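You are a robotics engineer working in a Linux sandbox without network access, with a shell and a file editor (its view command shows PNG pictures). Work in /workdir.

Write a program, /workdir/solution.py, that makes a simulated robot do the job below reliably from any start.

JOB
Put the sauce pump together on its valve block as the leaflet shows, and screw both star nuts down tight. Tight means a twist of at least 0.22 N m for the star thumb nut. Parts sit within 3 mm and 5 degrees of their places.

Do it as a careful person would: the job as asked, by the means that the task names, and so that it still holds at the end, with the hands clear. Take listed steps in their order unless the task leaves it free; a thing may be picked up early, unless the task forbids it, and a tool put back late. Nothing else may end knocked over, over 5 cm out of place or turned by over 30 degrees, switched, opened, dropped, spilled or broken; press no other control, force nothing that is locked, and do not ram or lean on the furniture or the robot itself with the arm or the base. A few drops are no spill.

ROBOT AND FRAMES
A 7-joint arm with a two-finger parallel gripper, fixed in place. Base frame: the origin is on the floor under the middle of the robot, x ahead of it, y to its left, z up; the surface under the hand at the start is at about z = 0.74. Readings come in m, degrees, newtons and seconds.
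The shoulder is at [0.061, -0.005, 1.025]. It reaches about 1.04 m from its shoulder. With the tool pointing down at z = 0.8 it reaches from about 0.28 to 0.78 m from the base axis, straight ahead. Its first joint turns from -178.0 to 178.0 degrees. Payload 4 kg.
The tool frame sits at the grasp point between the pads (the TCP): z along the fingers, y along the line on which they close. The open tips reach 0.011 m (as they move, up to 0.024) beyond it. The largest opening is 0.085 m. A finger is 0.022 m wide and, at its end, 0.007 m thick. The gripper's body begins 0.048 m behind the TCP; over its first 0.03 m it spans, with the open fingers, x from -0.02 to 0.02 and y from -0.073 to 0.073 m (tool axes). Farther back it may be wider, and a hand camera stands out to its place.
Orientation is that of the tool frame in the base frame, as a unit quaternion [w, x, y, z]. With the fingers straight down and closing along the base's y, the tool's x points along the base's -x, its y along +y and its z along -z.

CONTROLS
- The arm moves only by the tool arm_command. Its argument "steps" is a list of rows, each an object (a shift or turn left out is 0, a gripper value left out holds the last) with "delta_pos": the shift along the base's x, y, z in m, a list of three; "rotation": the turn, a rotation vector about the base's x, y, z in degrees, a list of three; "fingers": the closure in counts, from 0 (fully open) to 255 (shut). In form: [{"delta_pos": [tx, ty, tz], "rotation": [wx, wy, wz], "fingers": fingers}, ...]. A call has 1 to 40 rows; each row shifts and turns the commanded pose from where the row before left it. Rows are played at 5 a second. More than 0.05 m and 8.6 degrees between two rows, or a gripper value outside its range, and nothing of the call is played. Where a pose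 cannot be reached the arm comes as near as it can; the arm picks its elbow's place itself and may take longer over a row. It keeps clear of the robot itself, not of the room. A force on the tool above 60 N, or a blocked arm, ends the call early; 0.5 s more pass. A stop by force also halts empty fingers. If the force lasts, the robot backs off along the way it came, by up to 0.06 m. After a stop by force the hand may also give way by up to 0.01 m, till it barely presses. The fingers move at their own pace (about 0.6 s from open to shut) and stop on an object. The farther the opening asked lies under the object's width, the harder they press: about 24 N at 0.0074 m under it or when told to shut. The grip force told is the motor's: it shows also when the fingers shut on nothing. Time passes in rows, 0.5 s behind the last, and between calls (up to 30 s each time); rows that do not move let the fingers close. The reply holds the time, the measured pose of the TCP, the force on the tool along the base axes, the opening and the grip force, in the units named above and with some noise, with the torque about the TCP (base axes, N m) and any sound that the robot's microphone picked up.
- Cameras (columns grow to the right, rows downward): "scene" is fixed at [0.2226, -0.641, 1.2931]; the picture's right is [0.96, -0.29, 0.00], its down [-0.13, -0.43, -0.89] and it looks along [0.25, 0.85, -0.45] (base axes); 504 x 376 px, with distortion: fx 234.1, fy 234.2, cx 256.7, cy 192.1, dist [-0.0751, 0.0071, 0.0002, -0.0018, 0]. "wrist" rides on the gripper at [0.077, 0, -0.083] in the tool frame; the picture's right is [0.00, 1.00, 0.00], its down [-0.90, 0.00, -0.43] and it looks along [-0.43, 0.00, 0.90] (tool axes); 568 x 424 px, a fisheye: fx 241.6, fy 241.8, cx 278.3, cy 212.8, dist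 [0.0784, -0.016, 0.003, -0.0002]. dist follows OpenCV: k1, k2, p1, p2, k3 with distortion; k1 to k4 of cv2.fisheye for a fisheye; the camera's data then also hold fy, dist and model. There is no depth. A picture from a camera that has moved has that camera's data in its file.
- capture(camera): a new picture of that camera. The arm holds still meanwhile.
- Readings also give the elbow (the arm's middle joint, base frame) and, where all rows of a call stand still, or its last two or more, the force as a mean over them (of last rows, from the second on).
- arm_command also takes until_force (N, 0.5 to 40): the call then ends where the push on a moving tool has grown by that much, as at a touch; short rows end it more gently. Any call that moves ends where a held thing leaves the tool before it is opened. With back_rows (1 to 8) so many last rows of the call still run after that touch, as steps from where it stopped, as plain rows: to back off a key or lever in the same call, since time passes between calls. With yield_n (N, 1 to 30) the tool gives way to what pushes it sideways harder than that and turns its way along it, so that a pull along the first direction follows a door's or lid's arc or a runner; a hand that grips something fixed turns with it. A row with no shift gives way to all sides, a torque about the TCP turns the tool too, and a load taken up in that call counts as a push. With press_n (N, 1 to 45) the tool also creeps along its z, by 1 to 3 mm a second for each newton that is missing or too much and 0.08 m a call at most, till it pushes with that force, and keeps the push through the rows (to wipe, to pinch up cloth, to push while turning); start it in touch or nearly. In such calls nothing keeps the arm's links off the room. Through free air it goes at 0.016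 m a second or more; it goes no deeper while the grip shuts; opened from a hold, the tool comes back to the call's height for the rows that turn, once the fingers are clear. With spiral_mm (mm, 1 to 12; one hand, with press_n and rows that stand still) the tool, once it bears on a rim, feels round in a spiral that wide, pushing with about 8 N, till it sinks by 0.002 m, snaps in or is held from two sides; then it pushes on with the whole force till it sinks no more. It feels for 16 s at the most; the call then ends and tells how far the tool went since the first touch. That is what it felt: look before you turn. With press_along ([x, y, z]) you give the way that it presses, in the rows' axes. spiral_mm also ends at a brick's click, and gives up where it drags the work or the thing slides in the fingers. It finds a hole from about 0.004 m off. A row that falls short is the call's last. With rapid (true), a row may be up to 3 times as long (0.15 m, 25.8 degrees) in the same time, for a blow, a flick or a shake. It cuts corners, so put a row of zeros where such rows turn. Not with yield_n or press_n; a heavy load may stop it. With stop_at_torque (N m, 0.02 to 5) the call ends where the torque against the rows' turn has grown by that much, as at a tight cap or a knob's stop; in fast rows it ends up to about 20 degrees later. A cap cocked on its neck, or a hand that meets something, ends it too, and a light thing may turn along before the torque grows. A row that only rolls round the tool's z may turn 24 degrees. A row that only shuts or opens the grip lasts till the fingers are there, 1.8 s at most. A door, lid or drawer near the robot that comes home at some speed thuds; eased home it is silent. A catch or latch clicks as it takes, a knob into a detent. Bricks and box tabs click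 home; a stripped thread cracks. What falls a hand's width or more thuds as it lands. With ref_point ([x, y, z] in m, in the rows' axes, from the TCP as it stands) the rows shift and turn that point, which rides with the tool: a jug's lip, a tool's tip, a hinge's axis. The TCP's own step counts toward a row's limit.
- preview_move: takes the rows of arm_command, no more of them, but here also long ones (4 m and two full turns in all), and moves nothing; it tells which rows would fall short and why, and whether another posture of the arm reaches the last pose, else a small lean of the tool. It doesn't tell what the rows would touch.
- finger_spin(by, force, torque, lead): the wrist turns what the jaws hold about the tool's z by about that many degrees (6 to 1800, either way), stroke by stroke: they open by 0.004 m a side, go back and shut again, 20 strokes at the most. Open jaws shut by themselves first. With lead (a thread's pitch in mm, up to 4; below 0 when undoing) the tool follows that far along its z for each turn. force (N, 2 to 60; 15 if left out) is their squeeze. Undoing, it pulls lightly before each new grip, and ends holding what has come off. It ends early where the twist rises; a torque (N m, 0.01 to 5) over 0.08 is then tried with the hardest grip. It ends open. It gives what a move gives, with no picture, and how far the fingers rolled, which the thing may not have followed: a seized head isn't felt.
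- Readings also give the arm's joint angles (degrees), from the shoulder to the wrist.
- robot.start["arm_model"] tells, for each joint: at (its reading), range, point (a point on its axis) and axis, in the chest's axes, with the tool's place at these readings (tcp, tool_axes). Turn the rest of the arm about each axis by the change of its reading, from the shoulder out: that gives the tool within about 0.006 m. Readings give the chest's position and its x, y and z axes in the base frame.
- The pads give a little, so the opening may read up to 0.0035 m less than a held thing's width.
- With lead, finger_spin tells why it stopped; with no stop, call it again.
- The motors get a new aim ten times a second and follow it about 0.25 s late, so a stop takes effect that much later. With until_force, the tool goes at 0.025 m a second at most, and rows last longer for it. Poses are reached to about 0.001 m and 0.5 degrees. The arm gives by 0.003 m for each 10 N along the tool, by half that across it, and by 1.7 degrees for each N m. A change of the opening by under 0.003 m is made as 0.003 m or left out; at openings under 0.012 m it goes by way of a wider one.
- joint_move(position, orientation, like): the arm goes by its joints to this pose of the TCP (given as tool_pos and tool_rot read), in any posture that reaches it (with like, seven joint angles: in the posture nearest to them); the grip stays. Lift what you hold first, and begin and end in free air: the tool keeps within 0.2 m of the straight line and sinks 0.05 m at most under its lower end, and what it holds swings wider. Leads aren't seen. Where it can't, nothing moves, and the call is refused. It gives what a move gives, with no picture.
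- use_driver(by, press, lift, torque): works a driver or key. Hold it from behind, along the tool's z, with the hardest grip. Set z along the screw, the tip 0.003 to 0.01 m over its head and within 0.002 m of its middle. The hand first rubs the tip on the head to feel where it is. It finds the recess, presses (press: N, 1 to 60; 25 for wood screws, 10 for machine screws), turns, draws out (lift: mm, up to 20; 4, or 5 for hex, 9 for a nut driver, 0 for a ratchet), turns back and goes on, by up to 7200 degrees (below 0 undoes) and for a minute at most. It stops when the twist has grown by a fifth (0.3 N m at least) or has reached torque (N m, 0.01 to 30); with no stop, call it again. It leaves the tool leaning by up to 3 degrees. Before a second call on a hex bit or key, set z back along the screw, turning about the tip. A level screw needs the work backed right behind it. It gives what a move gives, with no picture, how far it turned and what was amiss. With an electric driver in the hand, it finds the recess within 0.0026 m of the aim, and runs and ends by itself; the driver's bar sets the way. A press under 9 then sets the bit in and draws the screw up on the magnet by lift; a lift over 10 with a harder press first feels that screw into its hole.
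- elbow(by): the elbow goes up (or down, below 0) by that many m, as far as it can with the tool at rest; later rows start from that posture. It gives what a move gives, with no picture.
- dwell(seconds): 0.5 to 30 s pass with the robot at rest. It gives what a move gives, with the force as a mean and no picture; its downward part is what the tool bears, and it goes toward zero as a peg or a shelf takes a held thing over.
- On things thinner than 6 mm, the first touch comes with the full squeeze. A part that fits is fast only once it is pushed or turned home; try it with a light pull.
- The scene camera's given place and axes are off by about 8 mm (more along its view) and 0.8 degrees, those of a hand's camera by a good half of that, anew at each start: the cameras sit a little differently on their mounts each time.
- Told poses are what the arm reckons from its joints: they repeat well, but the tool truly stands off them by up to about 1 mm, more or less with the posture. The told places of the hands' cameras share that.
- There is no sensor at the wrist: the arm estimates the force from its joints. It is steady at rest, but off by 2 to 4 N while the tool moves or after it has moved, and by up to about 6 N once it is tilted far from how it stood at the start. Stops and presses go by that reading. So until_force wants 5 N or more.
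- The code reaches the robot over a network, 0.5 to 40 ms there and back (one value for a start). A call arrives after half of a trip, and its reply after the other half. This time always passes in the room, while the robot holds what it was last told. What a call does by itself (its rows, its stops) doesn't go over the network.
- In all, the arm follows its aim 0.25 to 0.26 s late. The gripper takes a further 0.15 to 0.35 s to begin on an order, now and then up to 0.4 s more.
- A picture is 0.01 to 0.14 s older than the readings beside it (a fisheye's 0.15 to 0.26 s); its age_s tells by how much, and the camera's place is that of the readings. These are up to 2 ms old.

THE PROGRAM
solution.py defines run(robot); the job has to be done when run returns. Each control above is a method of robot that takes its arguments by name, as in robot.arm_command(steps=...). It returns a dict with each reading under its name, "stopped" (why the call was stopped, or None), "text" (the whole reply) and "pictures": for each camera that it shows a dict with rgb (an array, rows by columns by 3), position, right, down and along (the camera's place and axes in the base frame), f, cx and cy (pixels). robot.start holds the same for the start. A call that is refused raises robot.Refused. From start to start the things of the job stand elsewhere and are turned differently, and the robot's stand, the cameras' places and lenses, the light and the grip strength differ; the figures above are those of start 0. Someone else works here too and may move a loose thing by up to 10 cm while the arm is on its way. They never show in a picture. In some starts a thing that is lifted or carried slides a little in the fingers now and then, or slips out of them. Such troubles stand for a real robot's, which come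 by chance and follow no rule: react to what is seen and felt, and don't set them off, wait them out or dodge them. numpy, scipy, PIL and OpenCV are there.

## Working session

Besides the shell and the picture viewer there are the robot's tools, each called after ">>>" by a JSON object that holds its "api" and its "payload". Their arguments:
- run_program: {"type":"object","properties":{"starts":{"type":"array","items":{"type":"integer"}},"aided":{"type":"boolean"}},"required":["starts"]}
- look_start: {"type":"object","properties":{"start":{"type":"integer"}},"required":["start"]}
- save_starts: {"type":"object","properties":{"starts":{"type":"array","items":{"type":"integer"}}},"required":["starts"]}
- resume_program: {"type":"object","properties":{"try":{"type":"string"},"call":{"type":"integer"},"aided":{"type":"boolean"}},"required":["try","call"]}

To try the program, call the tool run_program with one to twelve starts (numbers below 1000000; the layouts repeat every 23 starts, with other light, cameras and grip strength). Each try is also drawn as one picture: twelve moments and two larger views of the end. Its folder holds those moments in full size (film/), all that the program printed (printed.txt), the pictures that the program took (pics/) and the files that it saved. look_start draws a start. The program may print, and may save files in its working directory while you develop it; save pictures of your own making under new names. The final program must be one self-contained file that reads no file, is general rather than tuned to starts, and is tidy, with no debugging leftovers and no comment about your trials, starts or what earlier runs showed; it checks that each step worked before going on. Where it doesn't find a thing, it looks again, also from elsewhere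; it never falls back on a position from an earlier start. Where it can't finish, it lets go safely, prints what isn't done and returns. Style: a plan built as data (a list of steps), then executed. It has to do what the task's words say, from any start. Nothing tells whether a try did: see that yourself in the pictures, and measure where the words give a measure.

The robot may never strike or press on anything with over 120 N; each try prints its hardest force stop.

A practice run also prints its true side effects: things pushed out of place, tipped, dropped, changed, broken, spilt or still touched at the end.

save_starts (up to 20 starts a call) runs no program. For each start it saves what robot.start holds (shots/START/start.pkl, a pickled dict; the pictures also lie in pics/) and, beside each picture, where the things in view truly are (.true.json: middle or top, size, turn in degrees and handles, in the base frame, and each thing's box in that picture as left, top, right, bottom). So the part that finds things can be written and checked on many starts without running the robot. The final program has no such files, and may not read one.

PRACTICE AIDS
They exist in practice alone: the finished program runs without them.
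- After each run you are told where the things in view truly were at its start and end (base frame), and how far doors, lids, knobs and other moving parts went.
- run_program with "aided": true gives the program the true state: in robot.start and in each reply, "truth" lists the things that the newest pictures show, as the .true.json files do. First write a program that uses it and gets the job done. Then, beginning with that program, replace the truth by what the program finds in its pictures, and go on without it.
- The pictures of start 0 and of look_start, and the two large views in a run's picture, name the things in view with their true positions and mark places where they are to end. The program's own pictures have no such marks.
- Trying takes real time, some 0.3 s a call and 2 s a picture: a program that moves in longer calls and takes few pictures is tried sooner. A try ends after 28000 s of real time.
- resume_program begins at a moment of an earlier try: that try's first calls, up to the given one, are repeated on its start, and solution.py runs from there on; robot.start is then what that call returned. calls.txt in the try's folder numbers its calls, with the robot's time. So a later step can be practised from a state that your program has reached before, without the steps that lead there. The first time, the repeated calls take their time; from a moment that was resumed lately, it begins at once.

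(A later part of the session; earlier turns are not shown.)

View /workdir/view/b.png

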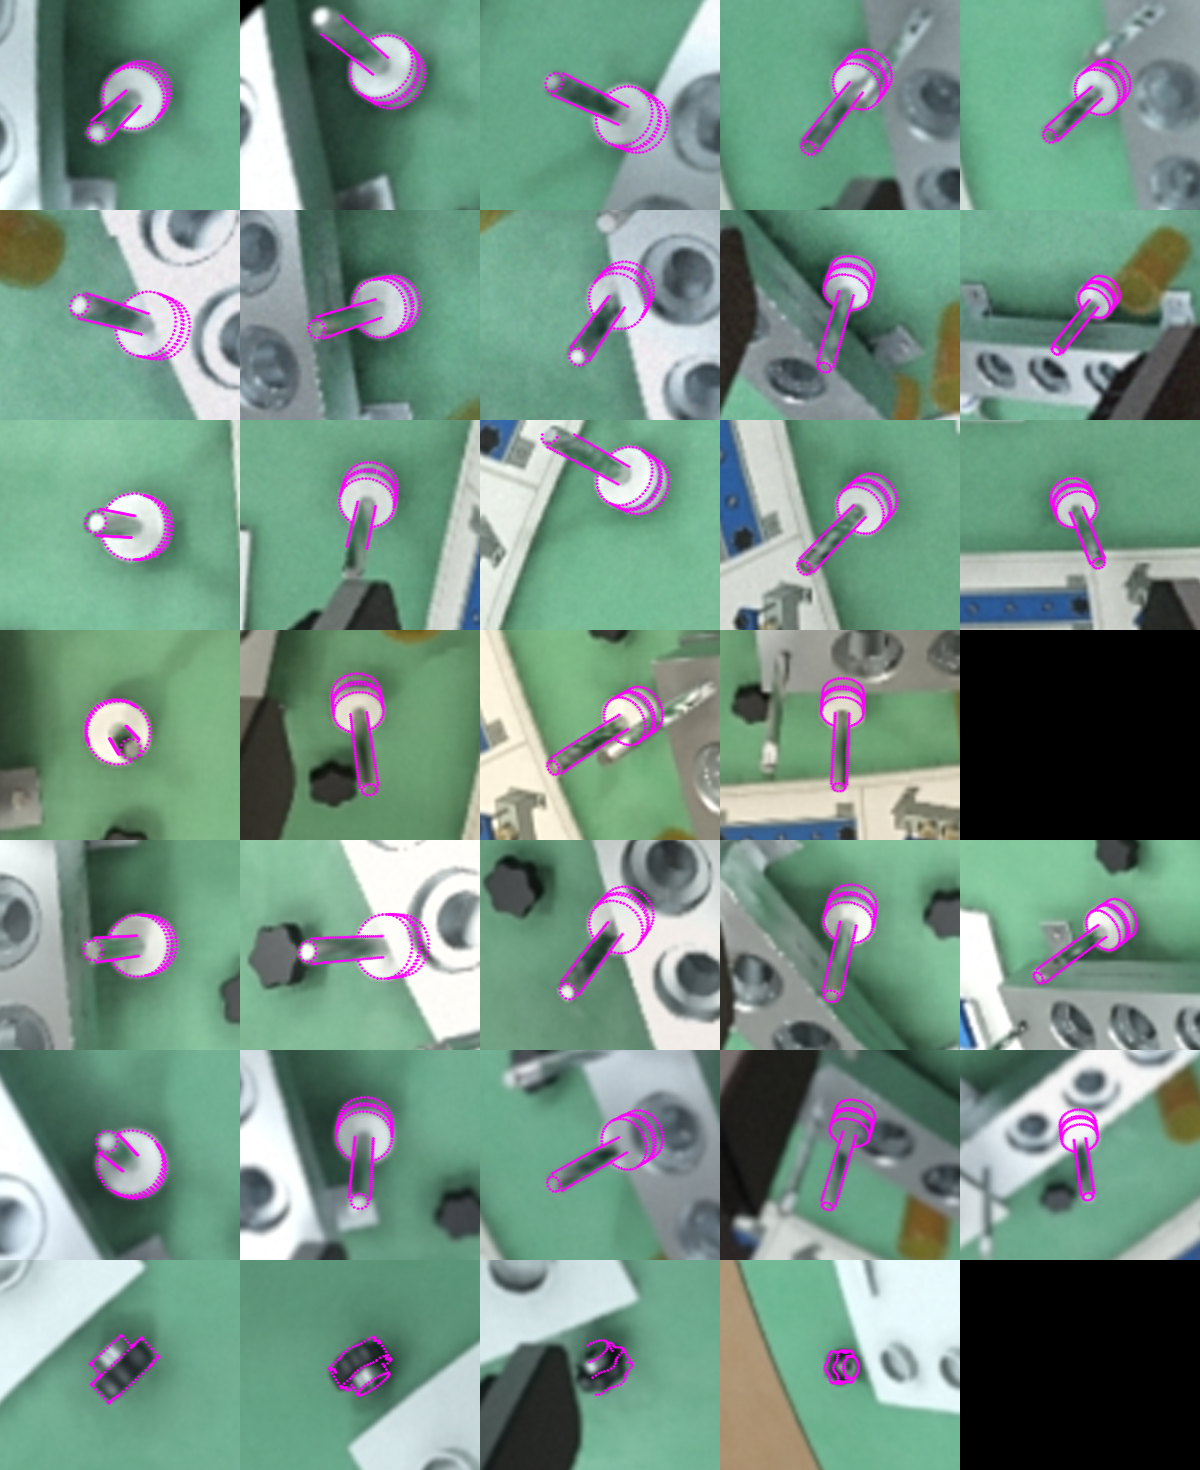

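```bash
cd /workdir; wc -l src/*.py dev/*.py; cat src/a_head.py src/b_solids.py
```

```text
   82 src/a_head.py
  185 src/b_solids.py
   99 src/c_shapes.py
  147 src/d_view.py
  174 src/e_fit.py
  140 src/f_scene.py
  182 src/g_arm.py
   41 dev/base.py
   69 dev/geo.py
   87 dev/kin0.py
   54 dev/lib.py
   18 dev/show.py
   10 dev/sub.py
   25 dev/survey.py
   20 dev/test_find.py
   33 dev/wrap.py
 1366 total
import itertools
import math
from dataclasses import dataclass, replace
from functools import cached_property, lru_cache

import cv2
import numpy as np
from scipy import fft
from scipy.spatial.transform import Rotation

MM = 0.001
X, Y, Z = np.eye(3)
TABLE = 0.74


class Trouble(Exception):
    """A step did not go as planned."""


# ---------------------------------------------------------------- poses

def unit(v):
    v = np.asarray(v, float)
    return v / np.maximum(np.linalg.norm(v, axis=-1, keepdims=True), 1e-12)


def wrap(degrees):
    return (degrees + 180.0) % 360.0 - 180.0


def turn(axis, degrees):
    return Rotation.from_rotvec(unit(axis) * math.radians(degrees)).as_matrix()


def angle(a, b):
    return math.degrees(math.acos(np.clip(unit(a) @ unit(b), -1, 1)))


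def swing(a, b):
    """The smallest rotation that takes direction a to direction b."""
    axis = np.cross(a, b)
    if np.linalg.norm(axis) < 1e-9:
        axis = np.cross(a, X if abs(unit(a)[0]) < 0.9 else Y)
    return turn(axis, angle(a, b))


def heading(v):
    return math.degrees(math.atan2(v[1], v[0]))


class Pose:
    """A rigid placement: position p and rotation matrix R."""

    def __init__(self, p=(0, 0, 0), R=np.eye(3)):
        self.p, self.R = np.array(p, float), np.array(R, float)

    def __matmul__(self, other):
        return Pose(self.p + self.R @ other.p, self.R @ other.R)

    def inverse(self):
        return Pose(-self.p @ self.R, self.R.T)

    def out(self, points):
        return points @ self.R.T + self.p

    def into(self, points):
        return (points - self.p) @ self.R

    def shifted(self, by):
        return Pose(self.p + by, self.R)

    def nudged(self, twist):
        return Pose(self.p + twist[:3], Rotation.from_rotvec(twist[3:]).as_matrix() @ self.R)

    def twist_from(self, other):
        return np.r_[self.p - other.p, Rotation.from_matrix(self.R @ other.R.T).as_rotvec()]

    @property
    def axis(self):
        return self.R[:, 2]


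# ---------------------------------------------------------------- solids

def spread(a, b, step):
    n = max(2, round(abs(b - a) / step + 0.01))
    return a + (b - a) * (np.arange(n) + 0.5) / n


def circle(x, y, z, radius, step):
    a = spread(0, 2 * math.pi, min(step / radius, 0.6))
    ring = np.stack([np.cos(a), np.sin(a), 0 * a], 1)
    return ring * radius + [x, y, z], np.cross(Z, ring)


def segment(a, b, step):
    a, b = np.asarray(a, float), np.asarray(b, float)
    along = spread(0, 1, step / np.linalg.norm(b - a))[:, None]
    return a + along * (b - a), np.tile(unit(b - a), (len(along), 1))


def slab(origin, ray, low, high):
    ray = np.where(np.abs(ray) < 1e-9, 1e-9, ray)
    a, b = (low - origin) / ray, (high - origin) / ray
    return np.minimum(a, b), np.maximum(a, b)


def chord(offset, ray, radius):
    a = np.maximum((ray * ray).sum(-1), 1e-12)
    middle = -(offset * ray).sum(-1) / a
    half = np.sqrt(np.maximum(middle**2 - ((offset * offset).sum(-1) - radius**2) / a, 0))
    return middle - half, middle + half


class Rod:
    """An upright cylinder, given in mm. `shows` names its visible edges: top, bottom, sides."""

    def __init__(self, diameter, bottom, top, x=0.0, y=0.0, shows='tbs'):
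        self.radius, self.bottom, self.top = diameter * MM / 2, bottom * MM, top * MM
        self.centre, self.shows = np.array([x, y]) * MM, shows

    def edges(self, step):
        return [circle(*self.centre, z, self.radius, step)
                for z, letter in ((self.top, 't'), (self.bottom, 'b')) if letter in self.shows]

    def flanks(self, eye, step):
        if 's' not in self.shows:
            return []
        to_eye = eye[:2] - self.centre
        facing = math.atan2(to_eye[1], to_eye[0])
        half = math.acos(min(self.radius / max(np.hypot(*to_eye), 1e-6), 1))
        feet = [self.centre + self.radius * np.array([math.cos(a), math.sin(a)])
                for a in (facing - half, facing + half)]
        return [segment([*foot, self.bottom], [*foot, self.top], step) for foot in feet]

    def crossing(self, origin, ray, grow):
        a, b = chord(origin[:, :2] - self.centre, ray[:, :2], self.radius + grow)
        c, d = slab(origin[:, 2], ray[:, 2], self.bottom - grow, self.top + grow)
        return np.maximum(a, c), np.minimum(b, d)

    def skin(self, step):
        wall = [(self.radius, z) for z in np.linspace(self.bottom, self.top, 2 + int((self.top - self.bottom) / step))]
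        caps = [(r, z) for r in spread(0, self.radius, step) for z in (self.bottom, self.top)]
        return np.vstack([circle(*self.centre, z, r, step)[0] for r, z in wall + caps])


class Box:
    """A cuboid given by its x, y and z ranges in mm; `shows` may name its top, bottom and side edges."""

    def __init__(self, x, y, z, shows='tbs', pose=Pose()):
        self.low, self.high = np.sort(np.array([x, y, z], float) * MM).T
        self.shows, self.pose = shows, pose

    def edges(self, step):
        (x0, y0, z0), (x1, y1, z1) = self.low, self.high
        corners = [(x0, y0), (x1, y0), (x1, y1), (x0, y1)]
        ends = [((*a, z), (*b, z)) for z, letter in ((z1, 't'), (z0, 'b')) if letter in self.shows
                for a, b in zip(corners, corners[1:] + corners[:1])]
        ends += [((*a, z0), (*a, z1)) for a in corners if 's' in self.shows]
        return [segment(*self.pose.out(np.array(pair)), step) for pair in ends]

    def flanks(self, eye, step):
        return []

    def crossing(self, origin, ray, grow):
        a, b = slab(self.pose.into(origin), ray @ self.pose.R, self.low - grow, self.high + grow)
        return a.max(1), b.min(1)

    def skin(self, step):
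        ticks = [np.linspace(a, b, 2 + int((b - a) / step)) for a, b in zip(self.low, self.high)]
        faces = [np.stack(np.meshgrid(*[t[[0, -1]] if i == k else t for i, t in enumerate(ticks)]), -1)
                 for k in range(3)]
        return self.pose.out(np.vstack([face.reshape(-1, 3) for face in faces]))


class Sphere:
    def __init__(self, diameter):
        self.radius = diameter * MM / 2

    def edges(self, step):
        return []

    def flanks(self, eye, step):
        sine = self.radius / np.linalg.norm(eye)
        points, tangents = circle(0, 0, self.radius * sine, self.radius, step)
        R = swing(Z, eye)
        return [((points * [math.sqrt(1 - sine**2), math.sqrt(1 - sine**2), 1]) @ R.T, tangents @ R.T)]

    def crossing(self, origin, ray, grow):
        return chord(origin, ray, self.radius + grow)

    def skin(self, step):
        return self.radius * unit(Box((-9, 9), (-9, 9), (-9, 9)).skin(step))


class Star(Rod):
    """A six-lobed knob with a lobe along y."""

    def __init__(self, diameter, waist, bottom, top):
        super().__init__(diameter, bottom, top)
        self.depth = (diameter - waist) * MM / 2
        a = spread(0, 2 * math.pi, math.pi / 24)
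        self.rim = (self.radius - self.depth * (1 + np.cos(6 * a)) / 2)[:, None] * np.c_[np.cos(a), np.sin(a), 0 * a]

    def edges(self, step):
        tangents = unit(np.roll(self.rim, -1, 0) - np.roll(self.rim, 1, 0))
        return [(self.rim + z * Z, tangents) for z in (self.top, self.bottom)]

    def flanks(self, eye, step):
        aside = unit(self.rim - eye) @ np.cross(Z, eye)
        return [segment(foot + self.bottom * Z, foot + self.top * Z, step)
                for foot in self.rim[[aside.argmin(), aside.argmax()]]]

    def skin(self, step):
        heights = np.linspace(self.bottom, self.top, 2 + int((self.top - self.bottom) / step))
        return np.vstack([self.rim + z * Z for z in heights]
                         + [self.rim * share + z * Z for share in np.arange(0.1, 1, 0.12) for z in heights[[0, -1]]])

    def crossing(self, origin, ray, grow):
        a, b = chord(origin[:, :2], ray[:, :2], self.radius + grow - (self.depth if grow <= 0 else 0))
        c, d = slab(origin[:, 2], ray[:, 2], self.bottom - grow, self.top + grow)
        return np.maximum(a, c), np.minimum(b, d)


class Shape:
    """A union of solids with holes bored into them."""

    def __init__(self, solids, holes=(), step=2 * MM):
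        self.solids, self.holes, self.step = solids, holes, step
        self.edges = [edge for piece in (*solids, *holes) for edge in piece.edges(step)]
        self.skin = np.vstack([solid.skin(max(2 * MM, step / 2)) for solid in solids])
        self.reach = np.linalg.norm(self.skin, axis=1).max()

    @cached_property
    def specks(self):
        """A few hundred points of the skin."""
        return self.skin[::len(self.skin) // 400 + 1]

    @cached_property
    def core(self):
        """A few dozen points just under the skin of the first solid."""
        points = self.solids[0].skin(2 * MM)
        for hole in self.holes:
            points = points[np.linalg.norm(points[:, :2] - hole.centre, axis=1) > hole.radius + MM]
        points = points[np.linspace(0, len(points) - 1, 41).astype(int)]
        return 0.9 * points + 0.1 * points.mean(0)

    def outline(self, eye):
        """Points and tangents of all edges as seen from eye, hidden ones included."""
        lines = self.edges + [line for solid in self.solids for line in solid.flanks(eye, self.step)]
        return np.vstack([line[0] for line in lines]), np.vstack([line[1] for line in lines])

    def hides(self, points, eye, grow=-0.1 * MM):
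        """Which of the points cannot be seen from eye for this shape."""
        ray, far = unit(eye - points), np.linalg.norm(eye - points, axis=1)
        gaps = [hole.crossing(points, ray, -grow) for hole in self.holes]
        hidden = np.zeros(len(points), bool)
        for solid in self.solids:
            near, end = solid.crossing(points, ray, grow)
            near, end = np.maximum(near, 0), np.minimum(end, far)
            inside = end - near
            for a, b in gaps:
                inside -= np.maximum(np.minimum(b, end) - np.maximum(a, near), 0)
            hidden |= inside > 0.1 * MM
        return hidden
```

```bash
cd /workdir; cat src/c_shapes.py src/d_view.py
```

```text
# ---------------------------------------------------------------- the hand and the parts (mm)

def tip_depth(opening):
    """How far the fingertips reach beyond the TCP; they swing outward on parallel links."""
    return math.sqrt(0.0575**2 - (opening / 2 - 0.0057)**2) - 0.033


def link(a, b, width, thickness):
    a, b = np.array([0, *a]), np.array([0, *b])
    return Box((-width / 2, width / 2), (-thickness / 2, thickness / 2), (0, np.linalg.norm(b - a)), '',
               Pose(a * MM, swing(Z, b - a)))


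def finger_solids(opening):
    half, tip = opening / 2 / MM, tip_depth(opening) / MM
    knuckle = (62 - 7 * (1 - half / 42.5)**2, tip - 100 + 7 * (1 - half / 42.5))
    solids = []
    for s in (1, -1):
        solids += [Box((-11, 11), (s * half, s * (half + 7)), (tip - 37.5, tip), ''),
                   Box((-8, 8), (s * (half + 7), s * (half + 13)), (tip - 42, tip - 6), ''),
                   Box((-14, 14), (s * (half + 1), s * (half + 18)), (tip - 52, tip - 39), ''),
                   Box((-14, 14), (s * (half + 18), s * (half + 31)), (tip - 57, tip - 44), ''),
                   link((s * (half + 25), tip - 51), (s * knuckle[0], knuckle[1]), 28, 13),
                   link((s * 13, -78), (s * (half + 7.5), tip - 45), 39, 12),
                   link((s * 31, -84), (s * (knuckle[0] + 5), knuckle[1]), 28, 14)]
    return solids


PALM = [Box((-15, 15), (-21, 21), (-70, -49), ''), Box((-17, 17), (-36, 36), (-80, -62), ''),
        Box((-17, 17), (-43, 43), (-104, -72), '')]
WRIST = [Rod(78, -180, -102, shows=''), Rod(84, -350, -180, shows=''),
         Box((-57, -28), (-18, 18), (-121, -81), ''),
         Box((62, 100), (-15, 15), (-118, -78), ''), Box((35, 65), (-8, 8), (-130, -102), ''),
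         Box((30, 84), (-47, 47), (-172, -138), '')]


@lru_cache(64)
def gripper(opening):
    return Shape(finger_solids(opening) + PALM, step=40 * MM)


@dataclass
class Cue:
    """Tints that give a part away (with their heights), the tilts it may then have, and where on its axis."""
    tints: dict
    tilts: tuple
    along: float = 0


@dataclass(eq=False)
class Kind:
    """A sort of thing. Parts have their origin in the middle, and z up as they are built in."""
    name: str
    shape: Shape
    repeat: float = 0        # degrees about z after which it looks the same; 0 for round things
    count: int = 1
    tint: str = None
    cues: tuple = ()


CENTRES, STUDS, ROW = (-58, 0, 58), (-108, 108), (-75, 0, 75)
BLOCK = Kind('valve block', Shape(
    [Box((-124, 124), (-31, 31), (25, 64), 't')]
    + [Box((s * 93, s * 123), (-31, 31), (0, 25), '') for s in (1, -1)]
    + [Box((s * 93, s * 123), (-51.5, 51.5), (0, 4), 't') for s in (1, -1)]
    + [Rod(8, 64, 153, x, shows='s') for x in STUDS],
    [Rod(43.4, 53, 64, x, shows='t') for x in CENTRES] + [Rod(25, 30, 53, x, shows='t') for x in CENTRES],
    step=3 * MM), 180)
SEAL_BOARD = Kind('seal drain board', Shape(
    [Box((-119.7, 119.7), (-129.7, 129.7), (0, 8), 'tb')]
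    + [Rod(25, 8, 12, x, -90, '') for x in ROW] + [Rod(25, 8, 18, x, 80, 't') for x in ROW]
    + [Box((x - 5, x + 5), (-38, 14), (8, 18), 't') for x in ROW],
    [Rod(21, 8, 12, x, -90, 't') for x in ROW], step=4 * MM), 360)
PISTON_BOARD = Kind('piston drain board', Shape(
    [Box((-129.7, 129.7), (-129.7, 129.7), (0, 8), 'tb')]
    + [Rod(5, 8, 12, x, -90, 't') for x in (-45, 45)] + [Rod(40, 8, 19, x, 80, '') for x in ROW]
    + [Box((x - 5, x + 5), (-45, 15), (8, 18), 't') for x in (-83, 83)],
    [Rod(34.5, 8, 19, x, 80, 't') for x in ROW], step=4 * MM), 360)
LEAFLET = Kind('leaflet', Shape(
    [Box((-210, 210), (0, 301), (-3, 0), 't', Pose([0, -0.097, 0.005], turn(X, 60)))], step=5 * MM), 360)

BALL = Kind('valve ball', Shape([Sphere(22)]), 0, 3, 'red', [Cue({'red': (15,)}, (0,))])
RING = Kind('seal ring', Shape([Rod(39, -2.5, 2.5, shows='tb')], [Rod(25, -2.5, 2.5, shows='tb')]),
            0, 3, 'blue', [Cue({'blue': (4, 20)}, (0,))])
CYLINDER = Kind('pump cylinder', Shape([Rod(40, -35, 35)], [Rod(31, -35, 35, shows='t')], step=3 * MM),
                0, 3, 'amber', [Cue({'amber': (25,)}, (0, 13, 90))])
PISTON = Kind('piston', Shape([Rod(30.5, -44.5, -24.5), Rod(30.6, -35.5, -33, shows='tb'),
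                               Rod(10, -24.5, 42.5, shows='s'), Rod(8, 42.5, 44.5, shows='t')]),
              0, 3, 'pale', [Cue({'upright': (45, 60, 75), 'pale': (18,)}, (0,)),
                             Cue({'bluish': (25,), 'pale': (18,)}, (99, 92, 85), -34)])
YOKE = Kind('yoke bar', Shape([Box((-124, 124), (-23, 23), (-7, 7))],
                              [Rod(12, -7, 7, x, shows='t') for x in CENTRES]
                              + [Rod(9, -7, 7, x, shows='t') for x in STUDS], step=3 * MM),
            180, 1, 'blue', [Cue({'blue': (20,)}, (0, 5, 11))])
NUT = Kind('star thumb nut', Shape([Star(33.5, 27, -2.5, 10), Rod(20.5, -10, -2.5, shows='bs')]),
           60, 2, 'dark', [Cue({'dark': (14,)}, (0, 90, 180))])
PARTS = (YOKE, BALL, RING, CYLINDER, NUT, PISTON)


# ---------------------------------------------------------------- pictures

def ramp(x, zero, one):
    return np.clip((x - zero) / (one - zero), 0, 1)


def blur(image, sigma):
    return cv2.GaussianBlur(image, (0, 0), sigma)


def edge_field(image, faint):
    """Per pixel, the edge's doubled direction as a vector that saturates to length 1 above a faint slope."""
    gx, gy = (cv2.Scharr(image, -1, *order) / 32 for order in ((1, 0), (0, 1)))
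    xx, yy, xy = ((a * b).mean(2) for a, b in ((gx, gx), (gy, gy), (gx, gy)))
    return np.dstack([xx - yy, 2 * xy]) / (xx + yy + faint**2)[..., None]


def doubled(normals):
    return np.stack([normals[..., 0]**2 - normals[..., 1]**2, 2 * normals[..., 0] * normals[..., 1]], -1)


class Mount:
    """How the hand camera really sits, relative to its told place, and how it renders colours."""

    def __init__(self):
        self.error, self.gains = Pose(), np.ones(3, np.float32)

    def balance(self, image):
        r, g, b = image.transpose(2, 0, 1)
        table = (g > 1.15 * r) & (g > 1.05 * b) & (b > 0.6 * g) & (g > 80)
        if table.mean() > 0.05:
            self.gains = np.float32([115, 175, 142]) / np.median(image[table], 0)
        return image * self.gains


class View:
    """One picture of the hand camera."""

    def __init__(self, picture, mount, tool, opening):
        self.rgb = np.ascontiguousarray(picture['rgb'][:, :, :3])
        self.smooth = mount.balance(blur(self.rgb.astype(np.float32), 0.6))
        axes = np.stack([picture['right'], picture['down'], picture['along']], 1)
        self.told = Pose(picture['position'], Rotation.from_matrix(axes).as_matrix())
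        self.mount, self.tool, self.hand = mount, tool, gripper(round(opening, 3))
        self.focal = np.array([picture['f'], picture.get('fy', picture['f'])])
        self.centre = np.array([picture['cx'], picture['cy']])
        self.size = np.array(self.rgb.shape[1::-1])
        self.lens = np.array(picture.get('dist', np.zeros(4)), float)[:4]
        self.fields = {}

    @property
    def pose(self):
        return self.told @ self.mount.error

    def bend(self, theta):
        t = theta * theta
        return theta * (1 + t * (self.lens[0] + t * (self.lens[1] + t * (self.lens[2] + t * self.lens[3]))))

    def project(self, points):
        c = self.pose.into(points)
        off = np.maximum(np.hypot(c[..., 0], c[..., 1]), 1e-9)
        theta = np.minimum(np.arctan2(off, c[..., 2]), 1.6)
        return c[..., :2] * (self.bend(theta) / off)[..., None] * self.focal + self.centre

    def slopes(self, points):
        """Pixels per metre for shifts of the points along x, y and z."""
        pixels = self.project(points + 1e-5 * np.eye(4, 3)[:, None])
        return (pixels[:3] - pixels[3]) / 1e-5

    def rays(self, pixels):
        flat = (np.asarray(pixels, float) - self.centre) / self.focal
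        table = np.linspace(0, 1.6, 400)
        theta = np.interp(np.linalg.norm(flat, axis=-1), self.bend(table), table)[..., None]
        return np.concatenate([unit(flat) * np.sin(theta), np.cos(theta)], -1) @ self.pose.R.T

    def onto(self, pixels, z):
        rays, eye = self.rays(pixels), self.pose.p
        return eye + rays * ((z - eye[2]) / np.minimum(rays[..., 2], -1e-3))[..., None]

    def scale(self, points):
        """Pixels per mm at the points."""
        return self.focal[0] * MM / np.linalg.norm(points - self.pose.p, axis=-1)

    def frames(self, pixels, border=4):
        """Whether pixels lie inside the picture and inside the lens's circle."""
        inside = np.all((pixels >= border) & (pixels <= self.size - 1 - border), -1)
        return inside & (np.linalg.norm(pixels - self.centre, axis=-1) < self.size[0] / 2 - 8 - border)

    def behind_hand(self, points, grow=2 * MM):
        return self.hand.hides(self.tool.into(points), self.tool.into(self.pose.p), grow)

    def sample(self, image, pixels):
        flat = pixels.reshape(-1, 2).astype(np.float32)
        count = len(flat)
        flat = np.vstack([flat, np.zeros((1024 - count % 1024, 2), np.float32)]).reshape(-1, 1024, 2)
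        values = cv2.remap(image, flat, None, cv2.INTER_LINEAR)
        return values.reshape(-1, *image.shape[2:])[:count].reshape(pixels.shape[:-1] + image.shape[2:])

    def per_pixel(self, function):
        """An image of a smooth function of the pixel, worked out on every fourth one."""
        pixels = np.dstack(np.meshgrid(*(np.arange(1.5, n, 4) for n in self.size)))
        values = function(pixels.reshape(-1, 2)).astype(np.float32)
        return cv2.resize(values.reshape(*pixels.shape[:2], -1), tuple(self.size.tolist()))

    @cached_property
    def clear(self):
        """1 where the picture shows the room, 0 on the hand and outside the lens's circle."""
        return self.per_pixel(lambda p: self.frames(p) & ~self.behind_hand(self.pose.p + self.rays(p), 3 * MM))

    def field(self, scale):
        """The edge field, as coarse as suits things seen at that many pixels per mm."""
        level = 1 if scale < 1.0 else 2 if scale < 2.2 else 3
        if level not in self.fields:
            self.fields[level] = edge_field(blur(self.smooth, 0.7 * level - 0.6), 3.0 / level)
        return self.fields[level]

    @cached_property
    def tints(self):
        """How much each pixel looks like each sort of surface, from 0 to 1."""
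        image = self.smooth + 1
        r, g, b = image.transpose(2, 0, 1)
        across = self.per_pixel(lambda p: doubled(unit(self.project(self.pose.p + self.rays(p) + MM * Z) - p)))
        blueness = b - np.maximum(r, g)
        return {'green': ramp(r / g, 0.85, 0.75) * ramp(b / g, 0.97, 0.9) * ramp(b / g, 0.6, 0.68) * ramp(g, 60, 90),
                'red': ramp(g / r, 0.7, 0.55) * ramp((g - b) / r, 0.2, 0.1) * ramp(r, 50, 80),
                'blue': ramp(r / b, 0.75, 0.6) * ramp(g / b, 0.92, 0.8) * ramp(b, 45, 70),
                'amber': ramp(b / g, 0.85, 0.65) * ramp(r / g, 1.75, 1.55) * ramp(r / g, 0.75, 0.85) * ramp(g, 40, 60),
                'dark': ramp(image.max(2), 150, 115) * ramp(np.ptp(image, axis=2), 32, 20),
                'pale': ramp(image.min(2), 125, 165) * ramp(np.ptp(image, axis=2), 60, 40),
                'bluish': ramp(blur(np.maximum(blueness - blur(np.maximum(blueness, 0), 3), 0), 1.5), 0, 6) * (r > 90),
                'upright': -blur((self.field(0) * across).sum(2), 2)}


def average(views, images, points):
    """The mean of the views' images at the points, nearer views counting more; 0 where none sees them."""
    total, weight = 0, 1e-3
    for view, image in zip(views, images):
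        pixels = view.project(points)
        share = view.sample(view.clear, pixels) * view.scale(points)**2
        total, weight = total + share * view.sample(image, pixels), weight + share
    return total / weight


def tinted(views, tint, points):
    return average(views, [view.tints[tint] for view in views], points)
```

```bash
cd /workdir; cat src/e_fit.py src/f_scene.py
```

```text
# ---------------------------------------------------------------- fitting shapes to pictures

@dataclass(eq=False)
class Thing:
    kind: Kind
    pose: Pose
    score: float = 0.0
    seated: bool = False

    @property
    def shape(self):
        return self.kind.shape

    @property
    def skin(self):
        return self.pose.out(self.shape.skin)


def visible_edges(thing, view, others=()):
    """The thing's edge points that this view shows: places, pixels, image normals and lengths in pixels."""
    eye = view.pose.p
    own, tangents = thing.shape.outline(thing.pose.into(eye))
    points = thing.pose.out(own)
    pixels = view.project(points)
    keep = np.flatnonzero(view.frames(pixels))
    keep = keep[~thing.shape.hides(own[keep], thing.pose.into(eye))]
    doubtful = view.sample(view.clear, pixels[keep]) < 0.99
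    if doubtful.any():
        keep = np.delete(keep, np.flatnonzero(doubtful)[view.behind_hand(points[keep[doubtful]])])
    sight = unit(thing.pose.p - eye)
    for other in others:
        aside = np.linalg.norm(np.cross(other.pose.p - eye, sight))
        if other is not thing and len(keep) and aside < other.shape.reach + thing.shape.reach:
            keep = keep[~other.shape.hides(other.pose.into(points[keep]), other.pose.into(eye))]
    along = view.project(points[keep] + 1e-4 * tangents[keep] @ thing.pose.R.T) - pixels[keep]
    lengths = np.linalg.norm(along, axis=1) * 1e4 * thing.shape.step
    return points[keep], pixels[keep], unit(along)[:, ::-1] * [1, -1], lengths


def find_edges(view, pixels, normals, reach):
    """For each edge point, the offset along its normal to the best step in the picture, and that step's size."""
    offsets = np.arange(-round(2 * reach) - 2, round(2 * reach) + 3) / 2
    line = pixels[:, None] + offsets[:, None] * normals[:, None]
    side = (normals[:, ::-1] * [1, -1])[:, None]
    profile = sum(view.sample(view.smooth, line + k * side) for k in (-1, 0, 1)) / 3
    step = np.sqrt(((profile[:, 2:] - profile[:, :-2])**2).mean(2))
    left, middle, right = step[:, :-2], step[:, 1:-1], step[:, 2:]
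    offsets = offsets[2:-2]
    merit = np.where((middle >= left) & (middle > right), middle, 0) * np.exp(-0.7 * (offsets / reach)**2)
    rows, best = np.arange(len(pixels)), merit.argmax(1)
    left, middle, right = left[rows, best], middle[rows, best], right[rows, best]
    fraction = np.clip((left - right) / np.minimum(left - 2 * middle + right, -1e-6) / 2, -0.5, 0.5)
    return offsets[best] + fraction / 2, np.where(merit[rows, best] > 0, middle, 0)


def nearest_views(views, point, count, others=()):
    """The views that show the point largest, hidden neither by the hand nor by the other things."""
    showing = [view for view in views if view.sample(view.clear, view.project(point[None]))[0] > 0.5 and not any(
        other.shape.hides(other.pose.into(point[None]), other.pose.into(view.pose.p))[0] for other in others)]
    return sorted(showing, key=lambda view: -view.scale(point))[:count]


def agreement(thing, views, others=(), shifts=np.zeros((1, 3))):
    """How well the pictures' edges follow the thing's outline (-1 to 1) for each shift, and how much was seen."""
    total, weight = np.zeros(len(shifts)), 10.0
    for view in views:
        points, pixels, normals, lengths = visible_edges(thing, view, others)
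        if len(points):
            moved = pixels + np.tensordot(shifts, view.slopes(points), 1)
            field = view.sample(view.field(view.scale(thing.pose.p)), moved)
            total += (field * doubled(normals)).sum(2) @ lengths
            weight += lengths.sum()
    return total / weight, weight


def latitude(shift, degrees, frame=np.eye(3)):
    """The information matrix of a pose known to so many mm and degrees along the frame's axes."""
    axes = np.kron(np.eye(2), frame)
    return axes @ np.diag(np.r_[np.multiply(shift, MM), np.radians(degrees)]**-2.0) @ axes.T


FLAT = latitude((30, 30, 0.05), (0.02, 0.02, 20))
LOOSE = latitude((15, 15, 3), (6, 6, 20))


def fit(things, priors, views, reaches, others=(), mount=None):
    """Moves the things (and the camera's mount, if given) until their outlines lie on the pictures' edges."""
    starts = [thing.pose for thing in things]
    size = 6 + 6 * len(things)
    for reach in reaches:
        matrix, vector = np.zeros((size, size)), np.zeros(size)
        known = [(latitude((4, 4, 8), (0.5, 0.5, 0.5)), mount.error.twist_from(Pose())) if mount
                 else (1e14 * np.eye(6), np.zeros(6))]
        known += [(prior, thing.pose.twist_from(start)) for prior, thing, start in zip(priors, things, starts)]
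        for k, (prior, away) in enumerate(known):
            matrix[6 * k:6 * k + 6, 6 * k:6 * k + 6] += prior
            vector[6 * k:6 * k + 6] -= prior @ away
        for (k, thing), view in itertools.product(enumerate(things, 1), views):
            points, pixels, normals, lengths = visible_edges(thing, view, others)
            if len(points) < 6:
                continue
            span = np.clip(reach * np.median(view.scale(points)), 1.5, 12)
            offsets, steps = find_edges(view, pixels, normals, span)
            weights = 4 * ramp(steps, 0, 10)**2 * ramp(lengths, 0, 3) / (1 + (offsets / (0.3 * span))**2)
            slope = (view.slopes(points) * normals).sum(2).T
            rows = np.hstack([-slope @ view.told.R, -np.cross(points - view.pose.p, slope) @ view.told.R,
                              slope, np.cross(points - thing.pose.p, slope)])
            where = np.r_[0:6, 6 * k:6 * k + 6]
            matrix[np.ix_(where, where)] += rows.T @ (rows * weights[:, None])
            vector[where] += rows.T @ (weights * offsets)
        change = np.linalg.solve(matrix, vector).reshape(-1, 6)
        if mount:
            mount.error = mount.error.nudged(change[0])
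        for thing, twist in zip(things, change[1:]):
            thing.pose = thing.pose.nudged(twist)


class Grid:
    """Square cells over a stretch of the table's plane."""

    def __init__(self, low, high, cell):
        self.low, self.cell = np.array(low[:2]), cell
        self.shape = tuple(np.ceil((np.array(high[:2]) - self.low) / cell).astype(int)[::-1] + 1)

    def points(self, height):
        rows, columns = np.indices(self.shape)
        return np.dstack([self.low[0] + columns * self.cell, self.low[1] + rows * self.cell,
                          np.full(self.shape, TABLE + height)])

    def cells(self, points):
        index = np.rint((points[..., :2] - self.low) / self.cell).astype(int)
        return np.clip(index[..., 1], 0, self.shape[0] - 1), np.clip(index[..., 0], 0, self.shape[1] - 1)

    def peaks(self, values, apart, least):
        """Places of the local maxima, highest first."""
        size = 2 * round(apart / self.cell) + 1
        tops = (values >= cv2.dilate(values, np.ones((size, size)))) & (values > least)
        return self.points(0)[tops][np.argsort(-values[tops])]


def match_from_above(kind, views, grid, allowed):
    """The likeliest place of a big upright thing, from its level edges laid over top views of the table."""
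    points, tangents = kind.shape.outline(9 * Z)
    keep = (np.abs(tangents[:, 2]) < 0.01) & ~kind.shape.hides(points, 9 * Z)
    points, tangents = points[keep], tangents[keep]
    levels = np.round(points[:, 2] / 0.012).astype(int)
    padded = Grid(grid.low, grid.low + grid.cell * (np.array(grid.shape[::-1]) + 40), grid.cell)
    size = [fft.next_fast_len(n) for n in padded.shape]
    spectra = {}
    for level in set(levels):
        plane = grid.points(points[levels == level, 2].mean())
        total, weight = 0, 0.03
        for view in views:
            pixels = view.project(plane)
            share = cv2.erode(view.sample(view.clear, pixels), None) * view.scale(plane)**3
            total = total + share[..., None] * edge_field(view.sample(blur(view.smooth, 0.8), pixels), 6.0)
            weight = weight + share
        field = blur((total / weight[..., None]).astype(np.float32), 0.7)
        spectra[level] = fft.fft2(field[..., 0] + 1j * field[..., 1], size)
    found = []
    for yaw in np.arange(0, kind.repeat, 3):
        cells = np.rint(points @ turn(Z, yaw).T / grid.cell).astype(int)
        turned = -doubled(tangents @ turn(Z, yaw).T) @ [1, 1j]
        product = 0
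        for level, spectrum in spectra.items():
            stamp = np.zeros(size, np.complex64)
            np.add.at(stamp, (cells[levels == level, 1], cells[levels == level, 0]), turned[levels == level])
            product = product + spectrum * fft.fft2(stamp).conj()
        score = fft.ifft2(product).real[:grid.shape[0], :grid.shape[1]] * allowed / len(points)
        best = np.unravel_index(score.argmax(), score.shape)
        found.append(Thing(kind, Pose([*(grid.low + grid.cell * np.array(best[::-1])), TABLE], turn(Z, yaw)), score[best]))
    return max(found, key=lambda thing: thing.score)


# ---------------------------------------------------------------- what stands on the table

class Relief:
    """A map of how high the given things reach over the table."""

    def __init__(self, grid, things, base=None):
        self.grid, self.wide = grid, {}
        heights = np.full(grid.shape, TABLE, np.float32) if base is None else base.heights.copy()
        for skin in (thing.skin for thing in things):
            np.maximum.at(heights, grid.cells(skin), skin[:, 2])
        self.heights = cv2.morphologyEx(heights, cv2.MORPH_CLOSE, np.ones((3, 3)))

    def gap(self, points, margin=0.0):
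        """How far the points are above everything within the margin round them."""
        if margin not in self.wide:
            size = 2 * round(abs(margin) / self.grid.cell) + 1
            spread_by = cv2.dilate if margin > 0 else cv2.erode
            self.wide[margin] = spread_by(self.heights, cv2.getStructuringElement(cv2.MORPH_ELLIPSE, (size, size)))
        return points[..., 2] - self.wide[margin][self.grid.cells(points)]

    def lowered(self, places, points):
        """The places, at the heights where points that ride with them come to rest."""
        return places - Z * self.gap(places[:, None] + points, -2 * MM).min(1)[:, None]


class Scene:
    """The table, its fixtures and the parts, as last seen."""

    def __init__(self, views, mount):
        self.mount, self.parts = mount, []
        coarse = Grid((-1.2, -1.2), (1.3, 1.3), 0.01)
        green = cv2.morphologyEx(np.uint8(tinted(views, 'green', coarse.points(0)) > 0.5), cv2.MORPH_OPEN, None)
        if green.sum() < 1500:
            raise Trouble('the table was not found')
        self.outline = cv2.boxPoints(cv2.minAreaRect(np.float32(coarse.points(0)[green > 0, :2])))
        low, high = self.outline.min(0), self.outline.max(0)
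        self.plan, self.fine = Grid(low - 0.03, high + 0.03, 4 * MM), Grid(low - 0.3, high + 0.3, 2 * MM)
        self.find_fixtures(views)

    def on_table(self, points, margin=0.0):
        corners = self.outline - self.outline.mean(0)
        sides = (corners + np.roll(corners, 1, 0)) / 2
        beyond = (points[..., :2] - self.outline.mean(0)) @ unit(sides).T - np.linalg.norm(sides, axis=1)
        return beyond.max(-1) < -margin

    def find_fixtures(self, views):
        """Finds the boards, the block and the leaflet, and from them how the camera sits."""
        places = self.plan.points(0)
        inner = self.on_table(places, 0.06)
        boards = [match_from_above(kind, views, self.plan, inner) for kind in (SEAL_BOARD, PISTON_BOARD)]
        fit(boards, [FLAT] * 2, views, (16, 16, 12, 9, 6, 4), mount=self.mount)
        found = [match_from_above(kind, views, self.plan, inner) for kind in (BLOCK, SEAL_BOARD, PISTON_BOARD)]
        fit(found, [FLAT] * 3, views, (6, 4, 3, 2, 2), found, self.mount)
        covered = cv2.erode(np.uint8(tinted(views, 'green', places) < 0.3), np.ones((19, 19))) > 0
        unexplained = covered & (Relief(self.fine, found).gap(places + MM * Z, 0.02) > 0)
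        leaflet = match_from_above(LEAFLET, views, self.plan, unexplained & self.on_table(places, 0.03))
        fit([leaflet], [FLAT], views, (8, 5, 3), found)
        self.block, self.fixtures = found[0], found + [leaflet]
        for thing in self.fixtures:
            thing.score = agreement(thing, views, self.fixtures)[0][0]
        if self.block.score < 0.5:
            raise Trouble('the valve block was not found')
        self.ground = Relief(self.fine, self.fixtures)

    @property
    def things(self):
        return self.fixtures + self.parts

    def relief(self, without=None):
        return Relief(self.fine, [part for part in self.parts if part is not without], self.ground)

    def judge(self, part, views, others):
        """Scores the part by its outline and its colour; gives how many pixels of outline were seen."""
        edges, seen = agreement(part, views, others)
        body = part.pose.out(part.shape.core)
        colour = tinted(nearest_views(views, body.mean(0), 9, self.fixtures) or views, part.kind.tint, body).mean()
        part.score = edges[0] * ramp(colour, 0.1, 0.5)
        return seen

    def refine(self, part, views, others, reaches=(4, 3, 2, 1.5)):
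        """Fits the part's pose, and lays it quite flat if it nearly is."""
        fit([part], [LOOSE], views, reaches, others)
        upright = Z * np.sign(part.pose.axis[2] + 0.1) if part.kind is not BALL else part.pose.axis
        level = swing(part.pose.axis, upright) @ part.pose.R
        rest = self.ground.lowered(part.pose.p[None], part.shape.skin @ level.T)[0]
        if part.shape.reach * np.linalg.norm(part.pose.axis - upright) < 4 * MM and abs(rest - part.pose.p)[2] < 3 * MM:
            part.pose = Pose(rest, level)
            fit([part], [FLAT], views, (2, 1.5), others)
        return self.judge(part, views, others)

    def search(self, kind, cue, seed, views):
        """The part of this kind that best explains the pictures round the seed."""
        views = nearest_views(views, seed + 0.025 * Z, 5, self.fixtures) or views
        shape = kind.shape
        shifts = Grid((-1, -1), (1, 1), 0.25).points(-TABLE).reshape(-1, 3) * (0.008 + shape.reach / 10)
        nearby = [thing for thing in self.things
                  if np.linalg.norm(thing.pose.p - seed) < 0.1 + shape.reach + thing.shape.reach]
        found = []
        for tilt in cue.tilts:
            tries = []
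            for yaw in np.arange(0, 360 if tilt % 180 else kind.repeat or 1, math.degrees(6 * MM / shape.reach)):
                R = turn(Z, yaw) @ turn(Y, tilt)
                places = self.ground.lowered(seed + shifts - R[:, 2] * cue.along * MM, shape.specks @ R.T)
                tries.append((R, places, tinted(views, kind.tint, places[:, None] + shape.core @ R.T).mean(1)))
            least = max(colour.max() for _, _, colour in tries) - 0.12
            best = []
            for R, places, colour in tries:
                if colour.max() >= least:
                    middle = np.median(places, 0)
                    score = colour + agreement(Thing(kind, Pose(middle, R)), views, (), places - middle)[0]
                    best.append(Thing(kind, Pose(places[score.argmax()], R), score.max()))
            found.append(max(best, key=lambda part: part.score))
            self.refine(found[-1], views, nearby)
        return max(found, key=lambda part: part.score)

    def find(self, kind, views, count, near=None):
        """Up to count parts of the kind that aren't on the list yet, anywhere or near a place."""
        places, relief = self.plan.points(0), self.relief()
        allowed = self.on_table(places) & (self.ground.gap(places + 0.07 * Z) > 0)
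        if near is not None:
            allowed &= np.linalg.norm((places - near)[..., :2], axis=2) < 0.16
        seeds = []
        for cue in kind.cues:
            shown = np.float32(allowed & (relief.gap(places + 0.022 * Z, 4 * MM) > 0))
            for tint, heights in cue.tints.items():
                shown[allowed] *= np.mean([tinted(views, tint, places[allowed] + h * MM * Z) for h in heights], 0)
            shown = blur(shown, (3 * MM if kind is PISTON else 0.6 * kind.shape.reach) / self.plan.cell)
            seeds += [(rank, cue, seed) for rank, seed in enumerate(self.plan.peaks(shown, 0.015, 0.05)[:count + 6])]
        found = []
        for _, cue, seed in sorted(seeds, key=lambda entry: entry[0]):
            if sum(part.score > 0.55 for part in found) >= count:
                break
            part = self.search(kind, cue, seed, views)
            if part.score > 0.35 and (relief.gap(part.pose.out(part.shape.core)) < -MM).mean() < 0.4:
                twins = [other for other in found if np.linalg.norm(other.pose.p - part.pose.p) < 0.02]
                found = [other for other in found if other not in twins]
                found.append(max(twins + [part], key=lambda part: part.score))
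        return sorted(found, key=lambda part: -part.score)[:count]
```

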